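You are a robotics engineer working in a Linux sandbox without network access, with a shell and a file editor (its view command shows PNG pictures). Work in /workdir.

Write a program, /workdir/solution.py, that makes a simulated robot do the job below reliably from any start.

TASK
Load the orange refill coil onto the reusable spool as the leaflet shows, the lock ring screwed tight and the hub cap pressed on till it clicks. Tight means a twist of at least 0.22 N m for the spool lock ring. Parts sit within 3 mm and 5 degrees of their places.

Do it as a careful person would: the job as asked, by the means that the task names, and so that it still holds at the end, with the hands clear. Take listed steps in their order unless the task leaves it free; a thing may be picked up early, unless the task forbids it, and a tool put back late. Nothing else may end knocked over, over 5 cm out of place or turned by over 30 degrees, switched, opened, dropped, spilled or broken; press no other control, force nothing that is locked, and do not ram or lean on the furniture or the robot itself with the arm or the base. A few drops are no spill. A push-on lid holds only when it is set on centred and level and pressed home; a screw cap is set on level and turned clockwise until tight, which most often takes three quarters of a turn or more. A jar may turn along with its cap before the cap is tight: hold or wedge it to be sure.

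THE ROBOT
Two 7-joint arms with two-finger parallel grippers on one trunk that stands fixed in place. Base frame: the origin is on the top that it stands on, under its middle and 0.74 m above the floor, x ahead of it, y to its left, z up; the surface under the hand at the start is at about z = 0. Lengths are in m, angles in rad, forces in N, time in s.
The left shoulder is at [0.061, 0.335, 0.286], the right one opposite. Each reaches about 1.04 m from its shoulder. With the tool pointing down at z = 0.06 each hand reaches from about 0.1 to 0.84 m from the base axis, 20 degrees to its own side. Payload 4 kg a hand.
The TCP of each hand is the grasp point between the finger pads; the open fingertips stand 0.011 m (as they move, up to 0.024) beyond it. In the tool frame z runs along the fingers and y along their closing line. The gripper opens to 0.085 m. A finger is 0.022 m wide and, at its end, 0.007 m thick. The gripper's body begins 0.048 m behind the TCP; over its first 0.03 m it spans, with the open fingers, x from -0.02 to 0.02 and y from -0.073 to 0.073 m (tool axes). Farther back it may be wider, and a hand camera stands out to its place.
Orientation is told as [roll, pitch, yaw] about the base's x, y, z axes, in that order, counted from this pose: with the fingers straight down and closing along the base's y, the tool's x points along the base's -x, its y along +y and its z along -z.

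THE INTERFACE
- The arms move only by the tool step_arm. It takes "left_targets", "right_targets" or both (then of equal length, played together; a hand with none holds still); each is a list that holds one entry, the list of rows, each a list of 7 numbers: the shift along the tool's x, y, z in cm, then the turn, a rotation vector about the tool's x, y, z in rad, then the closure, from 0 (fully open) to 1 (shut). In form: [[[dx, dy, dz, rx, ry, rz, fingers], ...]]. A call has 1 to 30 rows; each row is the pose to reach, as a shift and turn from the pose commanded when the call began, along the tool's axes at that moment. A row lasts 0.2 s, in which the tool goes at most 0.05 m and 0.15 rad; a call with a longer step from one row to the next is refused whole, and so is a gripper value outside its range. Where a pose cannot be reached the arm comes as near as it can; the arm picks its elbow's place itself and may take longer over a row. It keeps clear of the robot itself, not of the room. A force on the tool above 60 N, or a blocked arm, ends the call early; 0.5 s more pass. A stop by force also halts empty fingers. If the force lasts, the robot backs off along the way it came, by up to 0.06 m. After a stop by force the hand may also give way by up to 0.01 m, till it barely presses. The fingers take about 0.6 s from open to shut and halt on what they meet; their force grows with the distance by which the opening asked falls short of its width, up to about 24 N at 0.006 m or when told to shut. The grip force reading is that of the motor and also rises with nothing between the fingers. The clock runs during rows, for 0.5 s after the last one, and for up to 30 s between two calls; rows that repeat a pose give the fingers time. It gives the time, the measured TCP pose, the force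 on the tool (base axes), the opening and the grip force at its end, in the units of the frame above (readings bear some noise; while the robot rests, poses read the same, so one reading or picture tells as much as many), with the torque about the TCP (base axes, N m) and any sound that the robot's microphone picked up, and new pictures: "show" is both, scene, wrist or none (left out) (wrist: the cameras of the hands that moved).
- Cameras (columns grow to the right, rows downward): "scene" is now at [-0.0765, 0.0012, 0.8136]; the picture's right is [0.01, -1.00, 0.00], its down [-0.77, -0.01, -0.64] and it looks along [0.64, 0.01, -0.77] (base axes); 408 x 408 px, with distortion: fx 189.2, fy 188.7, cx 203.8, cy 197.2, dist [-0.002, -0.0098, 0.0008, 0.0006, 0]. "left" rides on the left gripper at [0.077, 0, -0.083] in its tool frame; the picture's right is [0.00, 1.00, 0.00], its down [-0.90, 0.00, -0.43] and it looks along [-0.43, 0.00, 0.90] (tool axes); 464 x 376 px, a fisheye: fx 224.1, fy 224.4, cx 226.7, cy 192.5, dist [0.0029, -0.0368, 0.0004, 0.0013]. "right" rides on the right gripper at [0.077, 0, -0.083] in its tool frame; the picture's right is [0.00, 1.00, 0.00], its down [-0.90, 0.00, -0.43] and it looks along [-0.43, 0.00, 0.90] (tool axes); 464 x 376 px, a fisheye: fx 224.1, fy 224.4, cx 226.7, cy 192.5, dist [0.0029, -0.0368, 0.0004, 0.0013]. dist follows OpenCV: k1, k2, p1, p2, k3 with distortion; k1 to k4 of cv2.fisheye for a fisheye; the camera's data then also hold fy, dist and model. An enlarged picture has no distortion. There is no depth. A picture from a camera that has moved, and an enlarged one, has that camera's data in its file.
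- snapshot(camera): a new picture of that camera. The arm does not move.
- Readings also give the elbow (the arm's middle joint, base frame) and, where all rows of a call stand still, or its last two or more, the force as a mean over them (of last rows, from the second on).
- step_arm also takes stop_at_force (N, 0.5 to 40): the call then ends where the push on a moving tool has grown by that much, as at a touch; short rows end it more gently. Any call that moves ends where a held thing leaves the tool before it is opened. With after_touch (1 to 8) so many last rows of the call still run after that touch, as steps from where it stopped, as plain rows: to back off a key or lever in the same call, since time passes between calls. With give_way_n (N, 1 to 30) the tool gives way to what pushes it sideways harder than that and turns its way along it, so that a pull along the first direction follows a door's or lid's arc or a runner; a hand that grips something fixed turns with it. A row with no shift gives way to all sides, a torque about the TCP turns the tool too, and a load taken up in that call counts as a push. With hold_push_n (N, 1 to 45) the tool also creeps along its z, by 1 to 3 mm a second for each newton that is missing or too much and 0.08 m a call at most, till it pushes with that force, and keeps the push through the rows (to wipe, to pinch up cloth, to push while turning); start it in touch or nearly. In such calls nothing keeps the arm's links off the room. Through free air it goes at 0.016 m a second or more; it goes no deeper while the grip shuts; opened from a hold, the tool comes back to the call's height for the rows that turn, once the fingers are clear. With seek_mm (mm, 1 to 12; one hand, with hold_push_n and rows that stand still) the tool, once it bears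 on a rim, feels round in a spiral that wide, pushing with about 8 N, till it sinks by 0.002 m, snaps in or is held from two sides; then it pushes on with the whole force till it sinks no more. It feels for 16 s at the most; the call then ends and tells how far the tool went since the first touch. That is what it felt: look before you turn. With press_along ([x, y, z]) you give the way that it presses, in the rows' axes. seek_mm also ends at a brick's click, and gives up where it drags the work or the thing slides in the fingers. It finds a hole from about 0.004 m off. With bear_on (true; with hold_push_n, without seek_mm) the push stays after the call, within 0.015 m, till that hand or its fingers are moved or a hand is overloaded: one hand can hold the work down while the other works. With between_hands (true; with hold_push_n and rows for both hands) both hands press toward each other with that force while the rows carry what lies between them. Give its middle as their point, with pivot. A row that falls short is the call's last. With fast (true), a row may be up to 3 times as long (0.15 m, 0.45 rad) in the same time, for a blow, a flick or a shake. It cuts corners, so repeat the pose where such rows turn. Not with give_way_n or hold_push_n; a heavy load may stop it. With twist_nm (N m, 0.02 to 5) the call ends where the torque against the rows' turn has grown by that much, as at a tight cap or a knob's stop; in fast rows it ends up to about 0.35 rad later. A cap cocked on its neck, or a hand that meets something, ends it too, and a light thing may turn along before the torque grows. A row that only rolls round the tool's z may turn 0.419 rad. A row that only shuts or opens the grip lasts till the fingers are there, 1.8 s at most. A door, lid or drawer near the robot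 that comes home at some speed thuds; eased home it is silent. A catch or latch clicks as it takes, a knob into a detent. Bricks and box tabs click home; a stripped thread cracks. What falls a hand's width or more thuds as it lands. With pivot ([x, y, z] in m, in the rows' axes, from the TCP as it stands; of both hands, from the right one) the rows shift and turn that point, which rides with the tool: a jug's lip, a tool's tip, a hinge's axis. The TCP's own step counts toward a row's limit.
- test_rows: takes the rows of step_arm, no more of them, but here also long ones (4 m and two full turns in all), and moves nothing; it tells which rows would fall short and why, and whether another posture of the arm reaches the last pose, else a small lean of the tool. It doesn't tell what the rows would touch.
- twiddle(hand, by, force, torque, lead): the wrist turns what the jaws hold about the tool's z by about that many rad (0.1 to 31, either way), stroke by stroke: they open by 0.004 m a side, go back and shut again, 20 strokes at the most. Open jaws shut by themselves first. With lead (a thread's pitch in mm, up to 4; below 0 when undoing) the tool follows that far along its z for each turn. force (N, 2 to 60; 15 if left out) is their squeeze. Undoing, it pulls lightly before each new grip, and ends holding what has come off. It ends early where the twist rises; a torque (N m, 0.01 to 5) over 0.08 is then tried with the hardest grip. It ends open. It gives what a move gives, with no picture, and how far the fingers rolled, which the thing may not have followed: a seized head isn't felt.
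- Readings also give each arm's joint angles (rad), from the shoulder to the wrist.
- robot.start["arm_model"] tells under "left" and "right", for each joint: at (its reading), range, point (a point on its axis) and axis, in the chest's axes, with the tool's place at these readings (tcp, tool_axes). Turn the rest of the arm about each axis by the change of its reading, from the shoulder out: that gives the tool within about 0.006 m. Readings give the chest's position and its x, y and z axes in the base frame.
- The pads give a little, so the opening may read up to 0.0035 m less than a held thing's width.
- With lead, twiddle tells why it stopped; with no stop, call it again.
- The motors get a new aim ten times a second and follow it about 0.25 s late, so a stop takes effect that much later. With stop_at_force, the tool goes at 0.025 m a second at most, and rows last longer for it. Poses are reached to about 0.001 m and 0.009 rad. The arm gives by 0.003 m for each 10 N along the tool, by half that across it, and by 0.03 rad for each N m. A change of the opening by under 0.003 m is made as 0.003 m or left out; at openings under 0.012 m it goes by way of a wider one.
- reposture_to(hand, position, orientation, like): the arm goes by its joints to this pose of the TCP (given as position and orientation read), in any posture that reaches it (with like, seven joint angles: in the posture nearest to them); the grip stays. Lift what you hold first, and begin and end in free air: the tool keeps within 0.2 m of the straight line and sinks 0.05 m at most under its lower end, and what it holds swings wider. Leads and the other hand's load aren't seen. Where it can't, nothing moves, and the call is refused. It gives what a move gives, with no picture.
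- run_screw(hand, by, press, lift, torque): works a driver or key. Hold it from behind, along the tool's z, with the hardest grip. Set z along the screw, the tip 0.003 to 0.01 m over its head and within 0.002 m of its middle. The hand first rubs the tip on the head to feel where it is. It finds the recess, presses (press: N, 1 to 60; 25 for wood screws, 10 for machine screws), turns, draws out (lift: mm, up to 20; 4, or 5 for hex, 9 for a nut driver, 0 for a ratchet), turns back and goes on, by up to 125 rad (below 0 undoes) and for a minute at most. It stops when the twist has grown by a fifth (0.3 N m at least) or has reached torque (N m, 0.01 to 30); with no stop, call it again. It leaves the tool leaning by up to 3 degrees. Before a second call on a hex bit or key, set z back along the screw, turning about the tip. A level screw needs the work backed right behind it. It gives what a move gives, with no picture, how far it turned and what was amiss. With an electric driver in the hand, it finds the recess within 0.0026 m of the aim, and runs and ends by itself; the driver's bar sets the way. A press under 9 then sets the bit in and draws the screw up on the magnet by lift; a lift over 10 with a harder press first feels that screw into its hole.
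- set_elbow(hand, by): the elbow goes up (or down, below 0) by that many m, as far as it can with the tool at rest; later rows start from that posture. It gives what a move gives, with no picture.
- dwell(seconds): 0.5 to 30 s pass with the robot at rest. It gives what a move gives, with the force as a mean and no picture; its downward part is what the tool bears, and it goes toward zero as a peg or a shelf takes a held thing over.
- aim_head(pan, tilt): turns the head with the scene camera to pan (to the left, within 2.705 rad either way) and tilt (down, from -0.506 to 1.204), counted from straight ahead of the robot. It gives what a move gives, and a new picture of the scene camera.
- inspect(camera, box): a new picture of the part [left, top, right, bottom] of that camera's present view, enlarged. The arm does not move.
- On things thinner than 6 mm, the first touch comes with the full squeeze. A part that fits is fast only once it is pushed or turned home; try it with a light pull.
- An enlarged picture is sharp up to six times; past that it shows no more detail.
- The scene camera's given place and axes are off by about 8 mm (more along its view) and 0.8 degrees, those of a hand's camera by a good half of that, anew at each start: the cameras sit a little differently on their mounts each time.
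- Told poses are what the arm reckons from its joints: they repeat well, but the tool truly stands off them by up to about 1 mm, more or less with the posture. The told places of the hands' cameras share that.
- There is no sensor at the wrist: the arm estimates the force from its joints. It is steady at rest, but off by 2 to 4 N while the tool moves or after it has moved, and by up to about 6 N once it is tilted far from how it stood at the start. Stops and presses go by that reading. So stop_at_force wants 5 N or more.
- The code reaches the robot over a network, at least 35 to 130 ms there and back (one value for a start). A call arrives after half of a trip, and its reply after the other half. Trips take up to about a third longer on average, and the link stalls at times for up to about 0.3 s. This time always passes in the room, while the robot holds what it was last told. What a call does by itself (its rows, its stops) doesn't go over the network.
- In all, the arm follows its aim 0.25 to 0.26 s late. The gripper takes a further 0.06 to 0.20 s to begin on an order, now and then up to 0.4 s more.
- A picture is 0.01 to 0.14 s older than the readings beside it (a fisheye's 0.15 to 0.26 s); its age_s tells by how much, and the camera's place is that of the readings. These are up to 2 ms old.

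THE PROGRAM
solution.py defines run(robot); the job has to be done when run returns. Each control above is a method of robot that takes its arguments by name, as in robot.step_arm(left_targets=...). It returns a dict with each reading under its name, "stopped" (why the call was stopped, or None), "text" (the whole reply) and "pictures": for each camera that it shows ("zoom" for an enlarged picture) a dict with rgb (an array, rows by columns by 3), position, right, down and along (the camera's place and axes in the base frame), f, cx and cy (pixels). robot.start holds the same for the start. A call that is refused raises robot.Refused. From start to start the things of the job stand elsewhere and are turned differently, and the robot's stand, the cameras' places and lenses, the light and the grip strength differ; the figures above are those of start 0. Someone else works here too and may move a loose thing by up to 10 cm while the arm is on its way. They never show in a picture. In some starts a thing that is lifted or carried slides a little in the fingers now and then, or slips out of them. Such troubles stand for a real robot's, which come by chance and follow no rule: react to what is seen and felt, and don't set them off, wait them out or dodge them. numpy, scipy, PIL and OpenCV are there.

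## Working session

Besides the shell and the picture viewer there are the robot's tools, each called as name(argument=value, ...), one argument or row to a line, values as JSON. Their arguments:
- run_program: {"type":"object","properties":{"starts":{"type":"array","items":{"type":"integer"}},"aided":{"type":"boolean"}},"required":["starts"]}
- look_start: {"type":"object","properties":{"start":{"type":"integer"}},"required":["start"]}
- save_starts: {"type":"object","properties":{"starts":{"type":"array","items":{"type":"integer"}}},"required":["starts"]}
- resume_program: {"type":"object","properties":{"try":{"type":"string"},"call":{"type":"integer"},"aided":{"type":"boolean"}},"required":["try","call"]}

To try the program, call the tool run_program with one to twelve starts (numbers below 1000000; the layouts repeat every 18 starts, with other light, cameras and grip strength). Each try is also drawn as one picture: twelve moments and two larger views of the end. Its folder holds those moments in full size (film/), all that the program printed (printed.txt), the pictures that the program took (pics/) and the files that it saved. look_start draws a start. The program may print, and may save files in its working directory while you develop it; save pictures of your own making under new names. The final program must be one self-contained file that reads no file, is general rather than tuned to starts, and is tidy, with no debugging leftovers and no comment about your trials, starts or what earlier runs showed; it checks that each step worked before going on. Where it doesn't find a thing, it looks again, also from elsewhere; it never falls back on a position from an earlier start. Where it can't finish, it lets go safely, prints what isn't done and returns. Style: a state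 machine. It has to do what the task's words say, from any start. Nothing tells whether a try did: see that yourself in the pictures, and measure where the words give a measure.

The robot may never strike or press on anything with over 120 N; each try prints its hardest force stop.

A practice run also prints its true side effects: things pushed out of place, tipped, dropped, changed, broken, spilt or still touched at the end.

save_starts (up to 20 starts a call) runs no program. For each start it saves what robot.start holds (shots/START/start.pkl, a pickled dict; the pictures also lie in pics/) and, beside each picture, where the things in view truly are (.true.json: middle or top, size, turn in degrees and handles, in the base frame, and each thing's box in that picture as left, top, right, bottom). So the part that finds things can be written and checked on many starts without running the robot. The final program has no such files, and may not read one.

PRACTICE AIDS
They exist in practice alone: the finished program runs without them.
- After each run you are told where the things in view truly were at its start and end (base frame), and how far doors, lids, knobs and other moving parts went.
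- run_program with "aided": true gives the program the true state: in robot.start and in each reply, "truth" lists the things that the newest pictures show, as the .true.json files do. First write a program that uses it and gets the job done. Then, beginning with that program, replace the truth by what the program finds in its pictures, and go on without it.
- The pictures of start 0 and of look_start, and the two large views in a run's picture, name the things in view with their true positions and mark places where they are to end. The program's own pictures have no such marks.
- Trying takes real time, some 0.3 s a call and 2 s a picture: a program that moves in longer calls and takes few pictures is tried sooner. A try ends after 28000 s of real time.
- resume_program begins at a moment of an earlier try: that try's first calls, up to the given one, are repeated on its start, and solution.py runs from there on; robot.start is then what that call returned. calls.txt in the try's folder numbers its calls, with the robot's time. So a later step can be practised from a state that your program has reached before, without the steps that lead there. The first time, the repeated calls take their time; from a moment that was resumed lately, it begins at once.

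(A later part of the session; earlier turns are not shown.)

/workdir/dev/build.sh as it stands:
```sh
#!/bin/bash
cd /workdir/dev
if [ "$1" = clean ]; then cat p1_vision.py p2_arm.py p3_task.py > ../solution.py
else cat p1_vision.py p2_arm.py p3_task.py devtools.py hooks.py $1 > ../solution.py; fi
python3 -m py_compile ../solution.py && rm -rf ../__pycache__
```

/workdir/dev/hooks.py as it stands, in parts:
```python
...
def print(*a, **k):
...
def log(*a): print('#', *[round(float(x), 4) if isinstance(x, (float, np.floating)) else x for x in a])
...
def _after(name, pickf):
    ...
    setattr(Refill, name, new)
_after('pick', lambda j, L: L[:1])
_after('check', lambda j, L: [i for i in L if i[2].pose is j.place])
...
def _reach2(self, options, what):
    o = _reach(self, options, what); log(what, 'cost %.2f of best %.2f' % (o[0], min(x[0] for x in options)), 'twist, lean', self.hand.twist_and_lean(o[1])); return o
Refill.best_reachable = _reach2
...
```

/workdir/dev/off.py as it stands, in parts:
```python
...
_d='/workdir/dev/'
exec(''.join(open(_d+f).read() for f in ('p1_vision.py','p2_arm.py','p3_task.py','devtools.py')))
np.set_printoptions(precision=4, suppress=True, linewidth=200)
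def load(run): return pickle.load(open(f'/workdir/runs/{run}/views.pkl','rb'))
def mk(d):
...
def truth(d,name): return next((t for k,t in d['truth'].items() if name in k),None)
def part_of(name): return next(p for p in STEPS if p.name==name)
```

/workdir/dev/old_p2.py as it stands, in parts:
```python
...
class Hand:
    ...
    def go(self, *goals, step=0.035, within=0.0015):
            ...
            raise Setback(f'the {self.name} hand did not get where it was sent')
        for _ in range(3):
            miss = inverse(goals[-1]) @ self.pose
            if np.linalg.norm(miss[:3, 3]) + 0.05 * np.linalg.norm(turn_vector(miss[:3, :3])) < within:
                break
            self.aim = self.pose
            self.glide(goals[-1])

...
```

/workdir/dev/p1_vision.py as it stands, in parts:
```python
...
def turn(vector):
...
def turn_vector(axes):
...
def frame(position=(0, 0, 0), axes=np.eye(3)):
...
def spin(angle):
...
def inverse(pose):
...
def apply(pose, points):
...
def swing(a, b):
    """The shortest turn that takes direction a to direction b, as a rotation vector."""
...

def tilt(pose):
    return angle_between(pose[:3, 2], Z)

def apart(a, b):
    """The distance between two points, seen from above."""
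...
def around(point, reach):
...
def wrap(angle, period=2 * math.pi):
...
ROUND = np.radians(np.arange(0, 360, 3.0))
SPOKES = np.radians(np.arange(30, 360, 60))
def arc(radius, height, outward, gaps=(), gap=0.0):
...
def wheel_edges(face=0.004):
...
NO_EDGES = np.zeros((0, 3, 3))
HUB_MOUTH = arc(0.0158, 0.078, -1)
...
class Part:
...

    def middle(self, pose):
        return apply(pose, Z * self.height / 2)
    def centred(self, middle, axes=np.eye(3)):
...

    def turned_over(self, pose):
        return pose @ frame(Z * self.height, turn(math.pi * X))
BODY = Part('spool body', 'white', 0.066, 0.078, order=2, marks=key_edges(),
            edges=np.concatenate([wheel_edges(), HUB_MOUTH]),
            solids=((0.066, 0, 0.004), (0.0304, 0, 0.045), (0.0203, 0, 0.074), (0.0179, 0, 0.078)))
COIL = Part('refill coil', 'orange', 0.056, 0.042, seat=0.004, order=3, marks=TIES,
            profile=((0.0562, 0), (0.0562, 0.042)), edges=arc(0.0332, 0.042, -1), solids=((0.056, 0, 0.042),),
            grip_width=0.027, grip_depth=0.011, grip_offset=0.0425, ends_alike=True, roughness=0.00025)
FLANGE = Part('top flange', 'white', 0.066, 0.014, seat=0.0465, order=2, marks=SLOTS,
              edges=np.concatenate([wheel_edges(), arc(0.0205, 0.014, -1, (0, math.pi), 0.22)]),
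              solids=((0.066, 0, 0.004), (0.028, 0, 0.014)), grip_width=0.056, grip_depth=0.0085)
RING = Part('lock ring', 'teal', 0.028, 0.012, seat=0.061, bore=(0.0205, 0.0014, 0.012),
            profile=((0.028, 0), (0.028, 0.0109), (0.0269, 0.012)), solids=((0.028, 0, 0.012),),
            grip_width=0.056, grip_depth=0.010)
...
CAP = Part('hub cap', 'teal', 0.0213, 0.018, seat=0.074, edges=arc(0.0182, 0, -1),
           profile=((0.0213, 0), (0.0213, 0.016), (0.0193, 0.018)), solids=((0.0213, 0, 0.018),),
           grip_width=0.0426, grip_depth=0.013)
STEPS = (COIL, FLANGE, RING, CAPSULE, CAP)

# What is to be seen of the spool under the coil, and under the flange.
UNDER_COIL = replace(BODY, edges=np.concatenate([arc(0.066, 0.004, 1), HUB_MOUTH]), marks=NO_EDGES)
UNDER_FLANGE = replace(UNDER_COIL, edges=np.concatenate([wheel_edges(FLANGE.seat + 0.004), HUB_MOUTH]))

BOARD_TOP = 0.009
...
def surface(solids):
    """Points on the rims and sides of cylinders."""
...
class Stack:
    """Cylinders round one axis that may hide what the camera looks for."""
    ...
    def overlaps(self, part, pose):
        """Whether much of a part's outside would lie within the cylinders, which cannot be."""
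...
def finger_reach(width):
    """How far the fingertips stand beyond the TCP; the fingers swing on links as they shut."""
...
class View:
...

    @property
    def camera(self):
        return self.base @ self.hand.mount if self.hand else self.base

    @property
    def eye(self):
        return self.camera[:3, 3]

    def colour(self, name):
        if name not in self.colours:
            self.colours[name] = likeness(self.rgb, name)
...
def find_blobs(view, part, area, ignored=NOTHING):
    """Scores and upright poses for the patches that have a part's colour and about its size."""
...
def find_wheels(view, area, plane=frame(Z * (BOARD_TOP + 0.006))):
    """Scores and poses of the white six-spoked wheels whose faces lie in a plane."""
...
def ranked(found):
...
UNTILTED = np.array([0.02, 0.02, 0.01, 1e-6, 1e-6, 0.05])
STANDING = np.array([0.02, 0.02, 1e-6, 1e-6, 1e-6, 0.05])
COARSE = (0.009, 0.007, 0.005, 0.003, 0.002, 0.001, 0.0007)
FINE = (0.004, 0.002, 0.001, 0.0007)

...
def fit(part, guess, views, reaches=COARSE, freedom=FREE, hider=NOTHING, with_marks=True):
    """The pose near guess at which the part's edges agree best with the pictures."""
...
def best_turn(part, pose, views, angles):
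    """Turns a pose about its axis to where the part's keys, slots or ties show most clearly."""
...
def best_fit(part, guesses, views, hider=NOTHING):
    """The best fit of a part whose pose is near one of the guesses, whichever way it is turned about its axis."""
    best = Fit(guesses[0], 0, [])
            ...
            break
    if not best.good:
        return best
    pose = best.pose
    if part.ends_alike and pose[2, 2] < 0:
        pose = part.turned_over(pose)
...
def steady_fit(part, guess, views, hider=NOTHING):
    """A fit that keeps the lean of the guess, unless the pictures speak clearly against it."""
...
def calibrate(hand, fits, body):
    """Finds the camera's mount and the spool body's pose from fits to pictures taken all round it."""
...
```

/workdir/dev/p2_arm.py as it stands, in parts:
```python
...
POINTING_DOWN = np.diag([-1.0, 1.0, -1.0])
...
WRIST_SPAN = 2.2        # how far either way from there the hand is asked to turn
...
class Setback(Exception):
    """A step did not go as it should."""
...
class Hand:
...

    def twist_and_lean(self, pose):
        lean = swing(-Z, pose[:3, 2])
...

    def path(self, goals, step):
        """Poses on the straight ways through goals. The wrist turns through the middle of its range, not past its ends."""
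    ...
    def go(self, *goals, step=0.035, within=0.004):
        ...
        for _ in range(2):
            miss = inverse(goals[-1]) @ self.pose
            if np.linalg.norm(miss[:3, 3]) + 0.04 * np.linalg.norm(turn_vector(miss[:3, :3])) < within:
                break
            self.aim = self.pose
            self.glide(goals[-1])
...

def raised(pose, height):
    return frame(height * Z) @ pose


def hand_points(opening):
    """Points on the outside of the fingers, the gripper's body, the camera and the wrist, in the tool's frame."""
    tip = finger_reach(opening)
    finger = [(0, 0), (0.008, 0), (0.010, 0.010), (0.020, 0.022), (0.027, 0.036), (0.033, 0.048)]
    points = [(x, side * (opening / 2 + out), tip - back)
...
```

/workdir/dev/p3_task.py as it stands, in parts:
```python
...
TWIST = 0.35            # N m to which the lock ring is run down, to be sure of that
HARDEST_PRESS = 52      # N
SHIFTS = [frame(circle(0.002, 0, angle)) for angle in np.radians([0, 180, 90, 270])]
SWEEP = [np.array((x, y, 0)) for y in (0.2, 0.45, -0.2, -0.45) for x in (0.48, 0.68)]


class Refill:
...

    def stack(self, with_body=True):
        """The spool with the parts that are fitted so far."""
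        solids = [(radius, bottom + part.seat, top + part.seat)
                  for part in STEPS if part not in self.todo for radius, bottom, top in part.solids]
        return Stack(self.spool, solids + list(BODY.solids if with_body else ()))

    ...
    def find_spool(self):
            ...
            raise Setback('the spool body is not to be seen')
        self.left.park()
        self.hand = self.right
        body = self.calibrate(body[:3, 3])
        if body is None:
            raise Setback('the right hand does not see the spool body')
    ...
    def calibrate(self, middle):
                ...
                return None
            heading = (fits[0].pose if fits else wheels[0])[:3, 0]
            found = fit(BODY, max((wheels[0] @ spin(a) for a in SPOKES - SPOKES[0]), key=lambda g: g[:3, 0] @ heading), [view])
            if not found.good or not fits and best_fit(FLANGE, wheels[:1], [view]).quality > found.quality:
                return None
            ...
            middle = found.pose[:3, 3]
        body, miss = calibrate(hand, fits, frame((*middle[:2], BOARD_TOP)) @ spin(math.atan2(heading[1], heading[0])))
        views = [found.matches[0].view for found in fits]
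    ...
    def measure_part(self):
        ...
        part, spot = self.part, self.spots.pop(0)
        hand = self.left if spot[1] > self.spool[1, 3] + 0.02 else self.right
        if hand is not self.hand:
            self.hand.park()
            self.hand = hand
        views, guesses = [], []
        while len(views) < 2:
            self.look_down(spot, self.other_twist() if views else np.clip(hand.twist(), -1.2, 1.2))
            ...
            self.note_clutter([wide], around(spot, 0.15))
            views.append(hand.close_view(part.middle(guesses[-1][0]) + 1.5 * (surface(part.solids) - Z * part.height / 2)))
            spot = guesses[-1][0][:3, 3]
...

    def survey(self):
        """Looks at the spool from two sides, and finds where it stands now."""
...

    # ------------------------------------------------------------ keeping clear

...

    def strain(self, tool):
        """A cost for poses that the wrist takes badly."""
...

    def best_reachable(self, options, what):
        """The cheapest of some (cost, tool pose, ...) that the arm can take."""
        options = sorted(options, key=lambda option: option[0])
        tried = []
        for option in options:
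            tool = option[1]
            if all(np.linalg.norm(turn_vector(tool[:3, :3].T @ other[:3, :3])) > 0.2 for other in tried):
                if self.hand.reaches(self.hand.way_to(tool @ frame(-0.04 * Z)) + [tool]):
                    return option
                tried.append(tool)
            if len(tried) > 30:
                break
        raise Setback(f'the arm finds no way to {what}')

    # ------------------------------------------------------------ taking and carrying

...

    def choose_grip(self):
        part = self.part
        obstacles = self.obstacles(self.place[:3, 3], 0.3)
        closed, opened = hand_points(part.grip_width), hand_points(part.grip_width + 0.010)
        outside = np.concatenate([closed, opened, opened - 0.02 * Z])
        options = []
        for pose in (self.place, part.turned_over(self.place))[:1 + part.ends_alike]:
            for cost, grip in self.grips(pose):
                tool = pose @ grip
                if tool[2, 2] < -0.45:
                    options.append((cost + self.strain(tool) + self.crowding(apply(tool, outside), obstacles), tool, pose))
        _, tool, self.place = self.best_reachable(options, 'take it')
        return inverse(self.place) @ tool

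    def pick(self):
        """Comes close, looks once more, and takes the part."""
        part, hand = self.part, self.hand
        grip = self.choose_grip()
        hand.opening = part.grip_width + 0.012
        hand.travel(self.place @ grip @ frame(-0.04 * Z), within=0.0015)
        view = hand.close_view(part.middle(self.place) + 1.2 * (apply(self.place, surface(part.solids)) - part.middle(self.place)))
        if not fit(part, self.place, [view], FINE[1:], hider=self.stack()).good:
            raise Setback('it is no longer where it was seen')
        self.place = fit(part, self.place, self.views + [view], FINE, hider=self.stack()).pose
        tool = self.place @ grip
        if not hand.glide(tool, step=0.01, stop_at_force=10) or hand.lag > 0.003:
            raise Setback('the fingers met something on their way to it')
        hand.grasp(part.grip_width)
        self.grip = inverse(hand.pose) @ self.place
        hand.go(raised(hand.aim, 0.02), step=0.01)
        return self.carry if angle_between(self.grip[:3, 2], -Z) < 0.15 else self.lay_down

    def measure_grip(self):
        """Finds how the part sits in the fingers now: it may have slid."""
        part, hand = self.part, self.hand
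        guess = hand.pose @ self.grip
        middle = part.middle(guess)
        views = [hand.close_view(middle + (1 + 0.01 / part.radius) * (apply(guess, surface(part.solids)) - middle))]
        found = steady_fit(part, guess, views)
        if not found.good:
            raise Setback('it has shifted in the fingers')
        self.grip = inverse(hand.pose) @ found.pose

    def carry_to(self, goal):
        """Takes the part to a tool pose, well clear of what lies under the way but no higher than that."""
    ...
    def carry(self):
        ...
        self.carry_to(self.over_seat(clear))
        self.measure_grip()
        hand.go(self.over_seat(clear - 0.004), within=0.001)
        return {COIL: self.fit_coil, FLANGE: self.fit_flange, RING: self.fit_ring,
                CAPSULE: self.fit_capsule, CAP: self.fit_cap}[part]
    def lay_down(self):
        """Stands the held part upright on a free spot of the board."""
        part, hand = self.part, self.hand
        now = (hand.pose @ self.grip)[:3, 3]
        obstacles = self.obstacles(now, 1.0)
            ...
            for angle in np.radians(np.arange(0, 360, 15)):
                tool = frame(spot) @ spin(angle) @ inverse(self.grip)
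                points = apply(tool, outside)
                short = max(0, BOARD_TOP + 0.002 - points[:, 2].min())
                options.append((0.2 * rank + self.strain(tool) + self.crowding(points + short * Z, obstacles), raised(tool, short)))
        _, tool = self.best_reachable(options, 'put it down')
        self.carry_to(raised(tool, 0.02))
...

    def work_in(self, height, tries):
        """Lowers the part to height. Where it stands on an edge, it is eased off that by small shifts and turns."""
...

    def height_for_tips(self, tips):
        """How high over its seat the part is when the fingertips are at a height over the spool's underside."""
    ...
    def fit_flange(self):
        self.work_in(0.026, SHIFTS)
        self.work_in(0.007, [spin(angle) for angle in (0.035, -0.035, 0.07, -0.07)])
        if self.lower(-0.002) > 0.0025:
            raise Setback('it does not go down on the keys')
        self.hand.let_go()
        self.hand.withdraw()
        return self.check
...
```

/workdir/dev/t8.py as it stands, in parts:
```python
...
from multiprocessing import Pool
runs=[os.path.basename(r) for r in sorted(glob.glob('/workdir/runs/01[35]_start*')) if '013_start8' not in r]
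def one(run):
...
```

```bash
cd /workdir/dev && cat > t12.py <<'E'
from off import *
from multiprocessing import Pool
runs=[os.path.basename(r) for r in sorted(glob.glob('/workdir/runs/01[35]_start*'))]
MOUTH=replace(UNDER_COIL,edges=HUB_MOUTH)
def one(run):
    D=load(run); out=[]
    zs=[d for d in D if d['state']=='check']
    n=0; seen={}
    for a,b in zip(zs[::2],zs[1::2]):
        P=part_of(a['part']); t=truth(b,'body'); vs=[mk(a),mk(b)]
        seen[P]=seen.get(P,0)+1
        if seen[P]>3 or t is None: continue
        k=STEPS.index(P)
        solids=[(r,bo+p.seat,to+p.seat) for p in STEPS[:k+1] for r,bo,to in p.solids]
        h=Stack(a['spool'],solids)
        f=steady_fit(UNDER_COIL if k<2 else UNDER_FLANGE,a['spool'],vs,h)
        level=frame((*f.pose[:2,3],BOARD_TOP),turn(swing(f.pose[:3,2],Z))@f.pose[:3,:3])
        m=fit(MOUTH,level,vs,FINE[1:],STANDING,h)
        y=''
        if k<2:
            bt=best_turn(BODY,m.pose,vs,np.radians(np.arange(-90,90,1.0))); y='keys %.1f (was %.1f true %.0f)'%(math.degrees(math.atan2(bt[1,0],bt[0,0])),math.degrees(math.atan2(a['spool'][1,0],a['spool'][0,0])),t['yaw']-90)
        out.append((k,f.quality,m.quality,(a['spool'][:2,3]-t['centre'][:2])*1000,(level[:2,3]-t['centre'][:2])*1000,(m.pose[:2,3]-t['centre'][:2])*1000,run,y))
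    return out
with Pool(2) as p: R=p.map(one,runs)
L=sum(R,[])
for k in range(5):
    A=[l for l in L if l[0]==k and l[1]>0.55]
    print(k,len(A),'rms before/level/mouth',[np.sqrt(np.mean([l[i]**2 for l in A])).round(2) for i in (3,4,5)],'max',[np.max([np.hypot(*l[i]) for l in A]).round(2) for i in (3,4,5)],'mouth q',np.percentile([l[2] for l in A],[0,10,50]).round(2))
for l in L:
    if l[0]==0 or l[0]==1 and '015' in l[6]: print(l[0],l[6],'q %.2f mouth %.2f'%l[1:3],l[4].round(1),l[5].round(1),l[7])
E
OMP_NUM_THREADS=1 python3 t12.py
```

```text
0 39 rms before/level/mouth [np.float64(1.35), np.float64(0.52), np.float64(0.52)] max [np.float64(7.76), np.float64(1.42), np.float64(1.27)] mouth q [0.62 0.7  0.96]
1 41 rms before/level/mouth [np.float64(0.5), np.float64(0.52), np.float64(0.52)] max [np.float64(1.53), np.float64(1.53), np.float64(1.52)] mouth q [0.53 0.61 0.88]
2 30 rms before/level/mouth [np.float64(1.13), np.float64(0.58), np.float64(0.46)] max [np.float64(5.76), np.float64(2.34), np.float64(1.43)] mouth q [0.54 0.73 0.96]
3 19 rms before/level/mouth [np.float64(0.55), np.float64(0.84), np.float64(0.63)] max [np.float64(1.75), np.float64(2.53), np.float64(1.61)] mouth q [0.72 0.84 0.96]
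4 20 rms before/level/mouth [np.float64(0.83), np.float64(0.75), np.float64(0.75)] max [np.float64(2.53), np.float64(1.8), np.float64(1.8)] mouth q [0. 0. 0.]
0 013_start10 q 0.99 mouth 0.99 [0.5 0.2] [0.4 0.1] keys -0.1 (was -0.0 true 0)
0 013_start10 q 0.63 mouth 0.66 [ 0.8 -0. ] [1.1 0.1] keys -0.9 (was -0.1 true 0)
0 013_start10 q 0.99 mouth 0.94 [ 0.4 -0. ] [0.4 0.1] keys -0.3 (was 0.1 true 0)
0 013_start11 q 0.93 mouth 0.91 [-0. -0.] [-0.  0.] keys 0.8 (was 0.1 true 0)
0 013_start12 q 1.00 mouth 1.00 [ 0.8 -0.1] [ 0.7 -0.2] keys -0.3 (was -0.3 true 0)
0 013_start12 q 1.00 mouth 1.00 [ 0.9 -0.2] [ 0.8 -0.2] keys -1.3 (was -0.3 true 0)
0 013_start12 q 0.98 mouth 1.00 [ 0.5 -1. ] [ 0.4 -0.9] keys -1.2 (was -0.3 true 0)
0 013_start14 q 0.92 mouth 0.88 [-0.4 -0.5] [-0.3 -0.5] keys 0.4 (was 0.4 true 0)
0 013_start15 q 1.00 mouth 1.00 [-0.6  0.5] [-0.5  0.5] keys -0.9 (was 0.3 true 0)
0 013_start2 q 1.00 mouth 1.00 [ 0.5 -0.9] [ 0.5 -0.9] keys 12.2 (was -0.2 true 0)
0 013_start3 q 0.84 mouth 0.76 [ 0.2 -0.6] [ 0.2 -0.6] keys 0.1 (was 0.1 true 0)
0 013_start4 q 0.99 mouth 1.00 [0.3 0.2] [0.3 0.2] keys 12.1 (was -0.0 true 0)
0 013_start5 q 1.00 mouth 1.00 [ 0.4 -0.1] [ 0.4 -0.1] keys 0.6 (was 0.3 true 0)
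0 013_start7 q 0.99 mouth 1.00 [-0.1  0.2] [-0.   0.1] keys 13.1 (was 0.1 true 0)
0 013_start9 q 0.99 mouth 0.98 [-0.3 -0.5] [-0.4 -0.5] keys 1.0 (was -0.0 true 0)
0 015_start100 q 0.94 mouth 0.95 [1.3 0.6] [1.2 0.5] keys 0.2 (was 0.2 true 0)
0 015_start100 q 0.88 mouth 0.97 [1.  0.6] [1.  0.6] keys 0.1 (was 0.2 true 0)
1 015_start100 q 0.98 mouth 0.97 [-0.1  0.8] [-0.1  0.8] keys 0.1 (was 2.1 true 0)
1 015_start100 q 0.93 mouth 0.93 [0.1 0.8] [0.1 0.9] keys -2.9 (was 2.1 true 0)
0 015_start101 q 0.95 mouth 1.00 [ 0.5 -0.7] [ 0.4 -0.7] keys 0.4 (was -0.1 true 0)
0 015_start101 q 0.99 mouth 0.93 [-0.3 -0.9] [-0.4 -0.9] keys 0.2 (was 0.4 true 0)
1 015_start101 q 0.99 mouth 0.99 [-1.1 -1. ] [-1.2 -1. ] keys 1.3 (was 2.2 true 0)
1 015_start101 q 0.89 mouth 0.78 [-0.9 -1. ] [-1.  -0.9] keys 2.3 (was 2.3 true 0)
1 015_start101 q 1.00 mouth 1.00 [-0.7 -0.8] [-0.8 -0.8] keys 0.2 (was 2.3 true 0)
0 015_start102 q 0.91 mouth 1.00 [ 1.  -0.4] [ 1.1 -0.4] keys -0.9 (was 0.0 true 0)
0 015_start102 q 0.99 mouth 0.99 [ 0.7 -0.2] [ 0.7 -0.2] keys 0.0 (was 0.1 true 0)
1 015_start102 q 1.00 mouth 1.00 [-0.3  0.7] [-0.3  0.8] keys 0.0 (was 0.0 true 0)
1 015_start102 q 0.96 mouth 0.99 [ 0.8 -0.2] [ 0.8 -0.2] keys -1.0 (was 0.0 true 0)
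1 015_start102 q 0.98 mouth 1.00 [ 0.6 -0.2] [ 0.7 -0.2] keys 0.0 (was 0.0 true 0)
0 015_start103 q 0.73 mouth 0.67 [-0.3  0.1] [-0.3  0.2] keys -1.2 (was -0.1 true 0)
0 015_start103 q 0.94 mouth 0.99 [-0.1  0. ] [-0.   0.1] keys -1.2 (was -0.2 true 0)
1 015_start103 q 0.61 mouth 0.67 [0.9 0.5] [0.9 0.6] keys 41.8 (was -0.2 true 0)
1 015_start103 q 0.50 mouth 0.50 [0. 0.] [ 0.2 -0.1] keys 34.8 (was -0.2 true 0)
1 015_start103 q 0.70 mouth 0.68 [ 0.2 -0.1] [ 0.  -0.1] keys 34.8 (was -0.2 true 0)
0 015_start104 q 0.77 mouth 0.72 [ 0.2 -0.6] [ 0.3 -0.6] keys -10.3 (was -0.3 true 0)
0 015_start104 q 1.00 mouth 1.00 [-0.5 -0.2] [-0.5 -0.2] keys -0.3 (was -0.3 true 0)
1 015_start104 q 0.99 mouth 1.00 [-0.2 -0.1] [-0.3 -0.1] keys -0.3 (was -0.3 true 0)
1 015_start104 q 0.94 mouth 1.00 [-0.3 -0.1] [-0.3 -0.1] keys 3.7 (was -0.3 true 0)
0 015_start105 q 0.66 mouth 0.70 [0.2 0.1] [0.2 0.2] keys -0.9 (was 0.1 true 0)
0 015_start105 q 0.83 mouth 0.84 [-0.1  0.6] [-0.1  0.6] keys 12.8 (was 0.1 true 0)
0 015_start105 q 0.89 mouth 0.86 [-0.2 -0.6] [-0.  -0.6] keys -1.2 (was -0.2 true 0)
1 015_start105 q 0.81 mouth 0.80 [ 0.3 -0.6] [ 0.2 -0.6] keys -0.1 (was -1.2 true 0)
1 015_start105 q 0.85 mouth 0.82 [-0.5 -0.5] [-0.3 -0.4] keys -1.1 (was -1.1 true 0)
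1 015_start105 q 0.74 mouth 0.65 [-0.1 -0.5] [ 0.  -0.4] keys -0.1 (was -1.1 true 0)
0 015_start106 q 0.72 mouth 0.82 [ 0.1 -0.9] [ 0.2 -0.9] keys -0.3 (was -0.3 true 0)
0 015_start106 q 1.00 mouth 1.00 [-0. -1.] [-0.1 -1. ] keys 0.7 (was -0.3 true 0)
1 015_start106 q 1.00 mouth 1.00 [-0.7  0.2] [-0.7  0.2] keys -1.3 (was -0.3 true 0)
1 015_start106 q 0.91 mouth 0.80 [ 0.3 -0.1] [0.3 0.1] keys -0.3 (was -0.3 true 0)
0 015_start108 q 0.59 mouth 0.62 [ 0.4 -0.2] [ 0.4 -0.3] keys 11.8 (was -0.4 true 0)
0 015_start108 q 0.93 mouth 0.79 [0.4 0.1] [ 0.5 -0.1] keys 11.7 (was -0.2 true 0)
1 015_start108 q 0.76 mouth 0.76 [1.1 0.1] [1.  0.2] keys -10.3 (was -4.3 true 0)
1 015_start108 q 0.74 mouth 0.73 [ 0.  -0.4] [ 0.1 -0.4] keys 53.7 (was -4.3 true 0)
1 015_start108 q 0.42 mouth 0.41 [-0.4 -1. ] [0. 0.] keys -1.3 (was -4.3 true 0)
0 015_start116 q 0.31 mouth 0.00 [0.4 1.1] [0.4 1.1] keys -54.2 (was -0.2 true 0)
0 015_start116 q 0.98 mouth 0.95 [0.3 0.6] [0.4 0.6] keys 0.8 (was -0.2 true 0)
1 015_start116 q 0.52 mouth 0.50 [0.  0.7] [-0.2  0.7] keys -0.2 (was -0.2 true 0)
1 015_start116 q 0.66 mouth 0.67 [-0.1  0.5] [-0.   0.6] keys -0.2 (was -0.2 true 0)
1 015_start116 q 0.57 mouth 0.60 [0.1 0.7] [0.3 0.7] keys -0.2 (was -0.2 true 0)
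0 015_start16 q 0.93 mouth 0.96 [-0.8  0.9] [-0.8  0.8] keys 0.1 (was 0.1 true 0)
0 015_start16 q 0.87 mouth 0.97 [-1.   0.6] [-0.9  0.7] keys 0.2 (was 0.1 true 0)
1 015_start16 q 0.85 mouth 0.60 [-0.7  0.1] [-0.6 -0.2] keys 1.2 (was 0.2 true 0)
1 015_start16 q 0.77 mouth 0.60 [0.1 0.4] [-0.3  0.1] keys 2.2 (was 0.2 true 0)
1 015_start16 q 0.98 mouth 0.98 [-1.   0.6] [-0.9  0.6] keys 0.2 (was 0.2 true 0)
0 015_start17 q 0.99 mouth 1.00 [0.1 0.2] [0.1 0.1] keys 2.1 (was 0.1 true 0)
0 015_start17 q 0.84 mouth 0.70 [-0.3  0.6] [-0.2  0.4] keys 0.1 (was 0.1 true 0)
1 015_start17 q 0.75 mouth 0.77 [-0.3  0.4] [-0.4  0.5] keys -1.9 (was 0.1 true 0)
1 015_start17 q 0.78 mouth 0.77 [-0.3  0.4] [-0.4  0.4] keys -2.9 (was 0.1 true 0)
1 015_start17 q 0.78 mouth 0.74 [-0.1  0.5] [-0.3  0.5] keys -2.9 (was 0.1 true 0)
0 015_start8 q 0.68 mouth 0.76 [0.1 0.5] [0.2 0.5] keys -0.7 (was 0.2 true 0)
0 015_start8 q 0.81 mouth 0.75 [ 0.1 -0. ] [0.1 0. ] keys 0.3 (was 0.3 true 0)
1 015_start8 q 0.89 mouth 0.88 [-0.4  0.2] [-0.4  0.2] keys -0.7 (was 1.3 true 0)
1 015_start8 q 1.00 mouth 1.00 [0.  0.3] [0.  0.2] keys -1.7 (was 1.3 true 0)
```

```bash
cd /workdir/dev && cp p1_vision.py bak_p1.py && cp p2_arm.py bak_p2.py && cp p3_task.py bak_p3.py && python3 - <<'E'
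def sub(s,a,b):
    assert s.count(a)==1,(s.count(a),a)
    return s.replace(a,b)
s=open('p1_vision.py').read()
s=sub(s,"""def tilt(pose):""","""def turn_between(a, b):
    return np.linalg.norm(turn_vector(a[:3, :3].T @ b[:3, :3]))


def tilt(pose):""")
s=sub(s,"""# What is to be seen of the spool under the coil, and under the flange.
UNDER_COIL = replace(BODY, edges=np.concatenate([arc(0.066, 0.004, 1), HUB_MOUTH]), marks=NO_EDGES)
UNDER_FLANGE = replace(UNDER_COIL, edges=np.concatenate([wheel_edges(FLANGE.seat + 0.004), HUB_MOUTH]))
""","""# The spool's hub alone, and what is to be seen of the spool with the coil on and with the flange on.
HUB = replace(BODY, edges=HUB_MOUTH, marks=NO_EDGES)
UNDER_COIL = replace(HUB, edges=np.concatenate([arc(0.066, 0.004, 1), HUB_MOUTH]))
UNDER_FLANGE = replace(HUB, edges=np.concatenate([wheel_edges(FLANGE.seat + 0.004), HUB_MOUTH]))
""")
s=sub(s,"""STANDING = np.array([0.02, 0.02, 1e-6, 1e-6, 1e-6, 0.05])
""","""STANDING = np.array([0.02, 0.02, 1e-6, 1e-6, 1e-6, 0.05])
SLIDING = np.array([0.02, 0.02, 1e-6, 1e-6, 1e-6, 1e-6])
""")
s=sub(s,"""    if not best.good:
        return best
    pose = best.pose
""","""    if part in (RING, CAP):
        over = fit(part, part.turned_over(best.pose), views, FINE, hider=hider)
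        best = over if over.support > best.support and not hider.overlaps(part, over.pose) else best
    if not best.good:
        return best
    pose = best.pose
""")
s=sub(s,'''"""The best fit of a part whose pose is near one of the guesses, whichever way it is turned about its axis."""''','''"""The best fit of a part near one of the guesses, whichever way it is turned and whichever end is up."""''')
open('p1_vision.py','w').write(s)

s=open('p2_arm.py').read()
s=sub(s,"""    def twist_and_lean(self, pose):""","""    def sideways(self, position, yaw):
        \"\"\"A pose with the fingers level and pointing to the robot's other side.\"\"\"
        return frame(position, turn(-self.side * math.pi / 2 * X) @ turn(self.side * yaw * Z) @ POINTING_DOWN)

    def twist_and_lean(self, pose):""")
s=sub(s,"""    def path(self, goals, step):""","""    def strain(self, pose):
        \"\"\"A cost for poses that the wrist takes badly.\"\"\"
        twist, lean = self.twist_and_lean(pose)
        return 0.05 * abs(twist - self.twist()) + 20 * max(0, abs(twist) - WRIST_SPAN) + 1.5 * lean @ lean

    def path(self, goals, step):""")
s=sub(s,"""            miss = inverse(goals[-1]) @ self.pose
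            if np.linalg.norm(miss[:3, 3]) + 0.04 * np.linalg.norm(turn_vector(miss[:3, :3])) < within:
                break
""","""            if difference(goals[-1], self.pose) < within:
                break
""")
s=sub(s,"""def raised(pose, height):
    return frame(height * Z) @ pose
""","""def raised(pose, height):
    return frame(height * Z) @ pose


def difference(a, b):
    \"\"\"Between two poses, as about how far the points of a part lie apart in them.\"\"\"
    return np.linalg.norm(a[:3, 3] - b[:3, 3]) + 0.04 * turn_between(a, b)
""")
open('p2_arm.py','w').write(s)

s=open('p3_task.py').read()
s=sub(s,"""    def stack(self, with_body=True):""","""    @property
    def other_hand(self):
        return self.left if self.hand is self.right else self.right

    def change_to(self, hand):
        if hand is not self.hand:
            self.hand.park()
            self.hand = hand

    def stack(self, with_body=True):""")
s=sub(s,"""        self.left.park()
        self.hand = self.right
        body = self.calibrate(body[:3, 3])
""","""        self.change_to(self.right)
        body = self.calibrate(body[:3, 3])
""")
s=sub(s,"""        hand = self.left if spot[1] > self.spool[1, 3] + 0.02 else self.right
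        if hand is not self.hand:
            self.hand.park()
            self.hand = hand
        views, guesses = [], []
""","""        self.change_to(self.left if spot[1] > self.spool[1, 3] + 0.02 else self.right)
        hand, views, guesses = self.hand, [], []
""")
a=s.index("    def survey(self):"); b=s.index("    # ------------------------------------------------------------ keeping clear")
s=s[:a]+'''    def look_at_spool(self, guess):
        """Looks from two sides at a place where the spool may be. Gives the pictures, and its pose or None."""
        views = []
        while len(views) < 2:
            self.look_down(guess[:3, 3], self.other_twist() if views else np.clip(self.hand.twist(), -1.6, 1.6))
            views.append(self.hand.close_view(apply(guess, surface([(0.072, 0, 0.07)]))))
        hider = Stack(guess, self.stack(with_body=False).solids + self.part.seated_solids)
        found = steady_fit(UNDER_COIL if FLANGE in self.todo else UNDER_FLANGE, guess, views, hider)
        if not found.good:
            return views, None
        axes = turn(swing(guess[:3, 2], found.pose[:3, 2] if tilt(found.pose) > 0.03 else Z)) @ guess[:3, :3]
        pose = frame((*found.pose[:2, 3], found.pose[2, 3] if tilt(found.pose) > 0.03 else BOARD_TOP), axes)
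        hub = fit(HUB, pose, views, FINE[1:], SLIDING, hider)
        return views, hub.pose if hub.good else pose

    def survey(self):
        """Finds where the spool stands now: at its old place, or else near that. Gives the pictures of it."""
        views, pose = self.look_at_spool(self.spool)
        if pose is None:
            wide, area = self.hand.wide_view(), around(self.spool[:3, 3], 0.12)
            face = frame(Z * (BOARD_TOP + 0.004 + FLANGE.seat * (FLANGE not in self.todo)))
            found = find_blobs(wide, COIL, area) if self.part is FLANGE else find_wheels(wide, area, face)
            for other in ranked(found)[:1]:
                turned = wrap(heading(other) - heading(self.spool), math.pi / 3) * (self.part is not FLANGE)
                if apart(other[:3, 3], self.spool[:3, 3]) > 0.008:
                    guess = frame((*other[:2, 3], BOARD_TOP)) @ spin(heading(self.spool) + turned)
                    new_views, pose = self.look_at_spool(guess)
                    views = views if pose is None else new_views
        self.spool = self.spool if pose is None else pose
        return views

'''+s[b:]
s=sub(s,"""        solids = [(radius, bottom + part.seat, top + part.seat)
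                  for part in STEPS if part not in self.todo for radius, bottom, top in part.solids]
""","""        solids = [solid for part in STEPS if part not in self.todo for solid in part.seated_solids]
""")
a=s.index("    def strain(self, tool):"); b=s.index("    # ------------------------------------------------------------ taking and carrying")
s=s[:a]+'''    def best_reachable(self, options, what):
        """The cheapest of some (cost, hand, tool pose, ...) that the hand's arm can take."""
        tried = []
        for option in sorted(options, key=lambda option: option[0]):
            cost, hand, tool = option[:3]
            if cost > HIGHEST_COST or len(tried) > 60:
                break
            if all(other is not hand or turn_between(tool, pose) > 0.2 for other, pose in tried):
                if hand.reaches(hand.way_to(tool @ frame(-0.04 * Z)) + [tool]):
                    return option[1:]
                tried.append((hand, tool))
        raise Setback(f'the arm finds no way to {what}')

'''+s[b:]
s=sub(s,"HARDEST_PRESS = 52      # N\n","HARDEST_PRESS = 52      # N\nHIGHEST_COST = 14       # of a way to take a part or to put it down\nMEETING = (0.55, 0, 0.2)    # where one hand gives a part to the other\n")
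a=s.index("    def choose_grip(self):"); b=s.index("    def measure_grip(self):")
s=s[:a]+'''    def choose_grip(self):
        """The hand that is to take the part, and its pose there."""
        part = self.part
        obstacles = self.obstacles(self.place[:3, 3], 0.3)
        closed, opened = hand_points(part.grip_width), hand_points(part.grip_width + 0.010)
        outside = np.concatenate([closed, opened, opened - 0.02 * Z])
        options, over = [], part.turned_over(self.place)
        for pose in (self.place,) if part is FLANGE else (self.place, over):
            place = pose if part.ends_alike else self.place
            for cost, grip in self.grips(pose):
                tool = pose @ grip
                if tool[2, 2] < (0.05 if part is COIL else -0.45):
                    cost += self.crowding(apply(tool, outside), obstacles) + 3 * (place is not pose)
                    options += [(cost + hand.strain(tool) + 0.5 * (hand is not self.hand), hand, tool, place)
                                for hand in (self.left, self.right)]
        hand, tool, self.place = self.best_reachable(options, 'take it')
        return hand, tool

    def take(self, hand, tool):
        """Comes close, looks once more, and grasps the part."""
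        part, grip = self.part, inverse(self.place) @ tool
        hand.opening = part.grip_width + 0.012
        hand.travel(tool @ frame(-0.04 * Z), within=0.0015)
        view = hand.close_view(part.room(self.place, 1.2))
        if not fit(part, self.place, [view], FINE[1:], hider=self.stack()).good:
            raise Setback('it is no longer where it was seen')
        self.place = fit(part, self.place, self.views + [view], FINE, hider=self.stack()).pose
        if not hand.glide(self.place @ grip, step=0.01, stop_at_force=10) or hand.lag > 0.003:
            raise Setback('the fingers met something on their way to it')
        hand.grasp(part.grip_width)
        self.grip = inverse(hand.pose) @ self.place

    def pick(self):
        hand, tool = self.choose_grip()
        self.change_to(hand)
        self.take(hand, tool)
        hand.go(raised(hand.aim, 0.02), step=0.01)
        if abs(self.grip[2, 2]) < math.cos(0.15):
            return self.lay_down
        return self.carry if self.grip[2, 2] < 0 else self.turn_over

    def turn_over(self):
        """Holds out a part that lay upside down, for the other hand to take it by its top."""
        part, giver, taker = self.part, self.hand, self.other_hand
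        self.carry_to(giver.upright(MEETING, np.clip(giver.twist(), -1.2, 1.2)))
        giver.go(giver.sideways(MEETING, math.pi / 2))
        self.measure_grip()
        self.place = giver.pose @ self.grip
        top = part.height - part.grip_depth + finger_reach(part.grip_width)
        tools = [self.place @ spin(angle) @ frame(top * Z, POINTING_DOWN) for angle in ROUND]
        try:
            self.take(taker, min(tools, key=lambda tool: turn_between(tool, taker.sideways(MEETING, math.pi))))
            self.hand = taker
        finally:
            self.other_hand.let_go()
            self.other_hand.withdraw()
            self.other_hand.park()
        taker.go(taker.upright(taker.aim[:3, 3], taker.twist()))
        return self.carry

'''+s[b:]
a=s.index("    def measure_grip(self):"); b=s.index("    def carry_to(self, goal):")
s=s[:a]+'''    def measure_grip(self):
        """Finds how the part sits in the fingers now, and tells how far it has slid."""
        part, hand = self.part, self.hand
        guess = hand.pose @ self.grip
        self.views = [hand.close_view(part.room(guess, 1 + 0.01 / part.radius))]
        found = steady_fit(part, guess, self.views)
        if not found.good:
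            raise Setback('it has shifted in the fingers')
        self.grip = inverse(hand.pose) @ found.pose
        return difference(guess, found.pose)

'''+s[b:]
s=sub(s,"""        self.measure_grip()
        hand.go(self.over_seat(clear - 0.004), within=0.001)
""","""        for _ in range(3):
            slid = self.measure_grip()
            hand.go(self.over_seat(clear - 0.004), within=0.001)
            if slid < 0.004:
                break
""")
s=sub(s,'''        """Stands the held part upright on a free spot of the board."""
        part, hand = self.part, self.hand
''','''        """Stands the held part on a free spot of the board."""
        part, hand = self.part, self.hand
        held = self.grip if self.grip[2, 2] < 0.1 else part.turned_over(self.grip)
''')
s=sub(s,"tool = frame(spot) @ spin(angle) @ inverse(self.grip)","tool = frame(spot) @ spin(angle) @ inverse(held)")
s=sub(s,"""                options.append((0.2 * rank + self.strain(tool) + self.crowding(points + short * Z, obstacles), raised(tool, short)))
""","""                cost = 0.2 * rank + hand.strain(tool) + self.crowding(points + short * Z, obstacles)
                options.append((cost, hand, raised(tool, short)))
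""")
a=s.index("    def work_in(self, height, tries):"); b=s.index("    def height_for_tips(self, tips):")
s=s[:a]+'''    def work_in(self, height, nudges):
        """Lowers the part to height. Where it stands on an edge, it is lifted and tried a little shifted or turned."""
        seat, nudges = self.seat, list(nudges)
        while (reached := self.lower(height)) > height + 0.0022:
            self.hand.glide(self.over_seat(reached + 0.003))
            if not nudges:
                raise Setback('it does not go on')
            self.seat = seat @ nudges.pop(0)
            self.hand.go(self.over_seat(reached + 0.003), within=0.001)

'''+s[b:]
s=sub(s,"""        self.work_in(0.007, [spin(angle) for angle in (0.035, -0.035, 0.07, -0.07)])
""","""        self.work_in(0.007, TURNS)
""")
s=sub(s,"""            raise Setback('it does not go down on the keys')
""","""            raise Setback('it does not go down on the keys')
        self.spool = self.seat @ frame(-FLANGE.seat * Z)
""")
s=sub(s,"SWEEP = ","TURNS = [spin(angle) for angle in (0.06, -0.06, 0.12, -0.12, 0.18, -0.18)]\nSWEEP = ")
s=sub(s,"views.append(hand.close_view(part.middle(guesses[-1][0]) + 1.5 * (surface(part.solids) - Z * part.height / 2)))","views.append(hand.close_view(part.room(part.centred(part.middle(guesses[-1][0])), 1.5)))")
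s=sub(s,"""            heading = (fits[0].pose if fits else wheels[0])[:3, 0]
            found = fit(BODY, max((wheels[0] @ spin(a) for a in SPOKES - SPOKES[0]), key=lambda g: g[:3, 0] @ heading), [view])
""","""            first = heading(fits[0].pose if fits else wheels[0])
            turned = wrap(heading(wheels[0]) - first, math.pi / 3)
            found = fit(BODY, frame(wheels[0][:3, 3]) @ spin(first + turned), [view])
""")
s=sub(s,"@ spin(math.atan2(heading[1], heading[0])))","@ spin(first))")
open('p3_task.py','w').write(s)

s=open('p1_vision.py').read()
s=sub(s,"""def apart(a, b):""","""def heading(pose):
    return math.atan2(pose[1, 0], pose[0, 0])


def apart(a, b):""")
s=sub(s,"""    def middle(self, pose):""","""    @property
    def seated_solids(self):
        return [(radius, bottom + self.seat, top + self.seat) for radius, bottom, top in self.solids]

    def middle(self, pose):""")
s=sub(s,"""    def turned_over(self, pose):""","""    def room(self, pose, scale):
        \"\"\"Points on its outside, spread from its middle by scale.\"\"\"
        return self.middle(pose) + scale * (apply(pose, surface(self.solids)) - self.middle(pose))

    def turned_over(self, pose):""")
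open('p1_vision.py','w').write(s)

s=open('hooks.py').read()
s=sub(s,"""log(what, 'cost %.2f of best %.2f' % (o[0], min(x[0] for x in options)), 'twist, lean', self.hand.twist_and_lean(o[1])); return o""","""log(what, o[0].name, 'cost %.2f of best %.2f' % (next(x[0] for x in options if x[1] is o[0] and x[2] is o[1]), min(x[0] for x in options)), 'twist, lean', o[0].twist_and_lean(o[1])); return o""")
s=sub(s,"_after('pick', lambda j, L: L[:1])","_after('take', lambda j, L: L[:1])")
open('hooks.py','w').write(s)
E
./build.sh && grep -n "state'\]" off.py; grep -n "== " ../runs/015_start101/log.txt | sed -n 20,40p;  grep -n "== " ../runs/015_start16/log.txt | grep cap | head
```

```text
88:== check (top flange) after call 98
93:== find_part (top flange) after call 102
95:== measure_part (top flange) after call 105
99:== pick (top flange) after call 111
106:== carry (top flange) after call 117
110:== recover (top flange) after call 120
113:== check (top flange) after call 122
118:== find_part (top flange) after call 126
120:== measure_part (top flange) after call 129
124:== pick (top flange) after call 135
131:== carry (top flange) after call 141
135:== fit_flange (top flange) after call 144
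142:== check (top flange) after call 150
147:== find_part (lock ring) after call 154
149:== measure_part (lock ring) after call 157
153:== pick (lock ring) after call 163
160:== carry (lock ring) after call 169
164:== recover (lock ring) after call 172
167:== check (lock ring) after call 174
172:== find_part (lock ring) after call 178
174:== measure_part (lock ring) after call 181
249:== find_part (desiccant capsule) after call 250
251:== measure_part (desiccant capsule) after call 253
255:== pick (desiccant capsule) after call 259
262:== carry (desiccant capsule) after call 265
267:== recover (desiccant capsule) after call 269
270:== check (desiccant capsule) after call 271
275:== find_part (desiccant capsule) after call 275
277:== measure_part (desiccant capsule) after call 278
281:== pick (desiccant capsule) after call 284
288:== lay_down (desiccant capsule) after call 290
```

```bash
cd /workdir/dev && python3 resume.py 015_start101 178 && grep -n "== find_part" ../runs/015_start16/log.txt ../runs/015_start116/log.txt | head -20
```

```text
resume 015_start101 178 find_part
../runs/015_start16/log.txt:18:== find_part (refill coil) after call 28
../runs/015_start16/log.txt:44:== find_part (refill coil) after call 53
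../runs/015_start16/log.txt:70:== find_part (top flange) after call 78
../runs/015_start16/log.txt:96:== find_part (top flange) after call 103
../runs/015_start16/log.txt:126:== find_part (top flange) after call 132
../runs/015_start16/log.txt:137:== find_part (lock ring) after call 145
../runs/015_start16/log.txt:163:== find_part (lock ring) after call 170
../runs/015_start16/log.txt:201:== find_part (lock ring) after call 204
../runs/015_start16/log.txt:249:== find_part (desiccant capsule) after call 250
../runs/015_start16/log.txt:275:== find_part (desiccant capsule) after call 275
../runs/015_start16/log.txt:330:== find_part (hub cap) after call 329
../runs/015_start16/log.txt:357:== find_part (hub cap) after call 355
../runs/015_start16/log.txt:395:== find_part (hub cap) after call 389
../runs/015_start16/log.txt:433:== find_part (hub cap) after call 423
../runs/015_start16/log.txt:471:== find_part (hub cap) after call 457
../runs/015_start16/log.txt:510:== find_part (hub cap) after call 492
../runs/015_start116/log.txt:18:== find_part (refill coil) after call 28
../runs/015_start116/log.txt:44:== find_part (refill coil) after call 53
../runs/015_start116/log.txt:70:== find_part (top flange) after call 78
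../runs/015_start116/log.txt:95:== find_part (top flange) after call 102
```

resume_program(
  try="015_start101",
  call=178,
  aided=true,
)

```text
start 101: the program crashed; ended at 676 s after 223 calls; force stops 0; side effects: none; picture: runs/016_start101/film.png
truly, at the start (base frame, m): filament refill coil middle [0.587, -0.202, 0.03], turned -91.0 degrees; spool top flange middle [0.575, 0.344, 0.02], turned -24.0 degrees; desiccant capsule middle [0.553, -0.351, 0.035], turned 138.0 degrees; spool lock ring middle [0.634, 0.243, 0.015], turned 112.0 degrees; spool hub cap middle [0.471, -0.351, 0.018], turned 100.0 degrees; reusable spool body middle [0.51, 0.03, 0.048], turned 90.0 degrees; spool refill board middle [0.51, 0.03, 0.009], turned 90.0 degrees; spool refill leaflet middle [0.197, -0.006, 0.133], turned 87.0 degrees
truly, at the end (base frame, m): filament refill coil middle [0.51, 0.036, 0.034], turned -150.0 degrees; spool top flange middle [0.51, 0.037, 0.063], turned -89.0 degrees; spool lock ring middle [0.51, 0.037, 0.076], turned -38.0 degrees; spool hub cap middle [0.51, 0.037, 0.092], turned 100.0 degrees
[232] lock ring: the right hand cannot draw back
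[320] desiccant capsule: it is not to be seen
[359] desiccant capsule: it is not to be seen
[395] heard : snap
[401] the spool is loaded
Traceback (most recent call last):
  File "solution.py", line 1621, in run
    pickle.dump(_FITS, open('views.pkl', 'wb')); pickle.dump(_STATES, open('states.pkl', 'wb'))
                                                 ~~~~~~~~~~~^^^^^^^^^^^^^^^^^^^^^^^^^^^^^^^^^^^
_pickle.PicklingError: Can't pickle <class '<run_path>.Refill'>: import of module '<run_path>' failed
```

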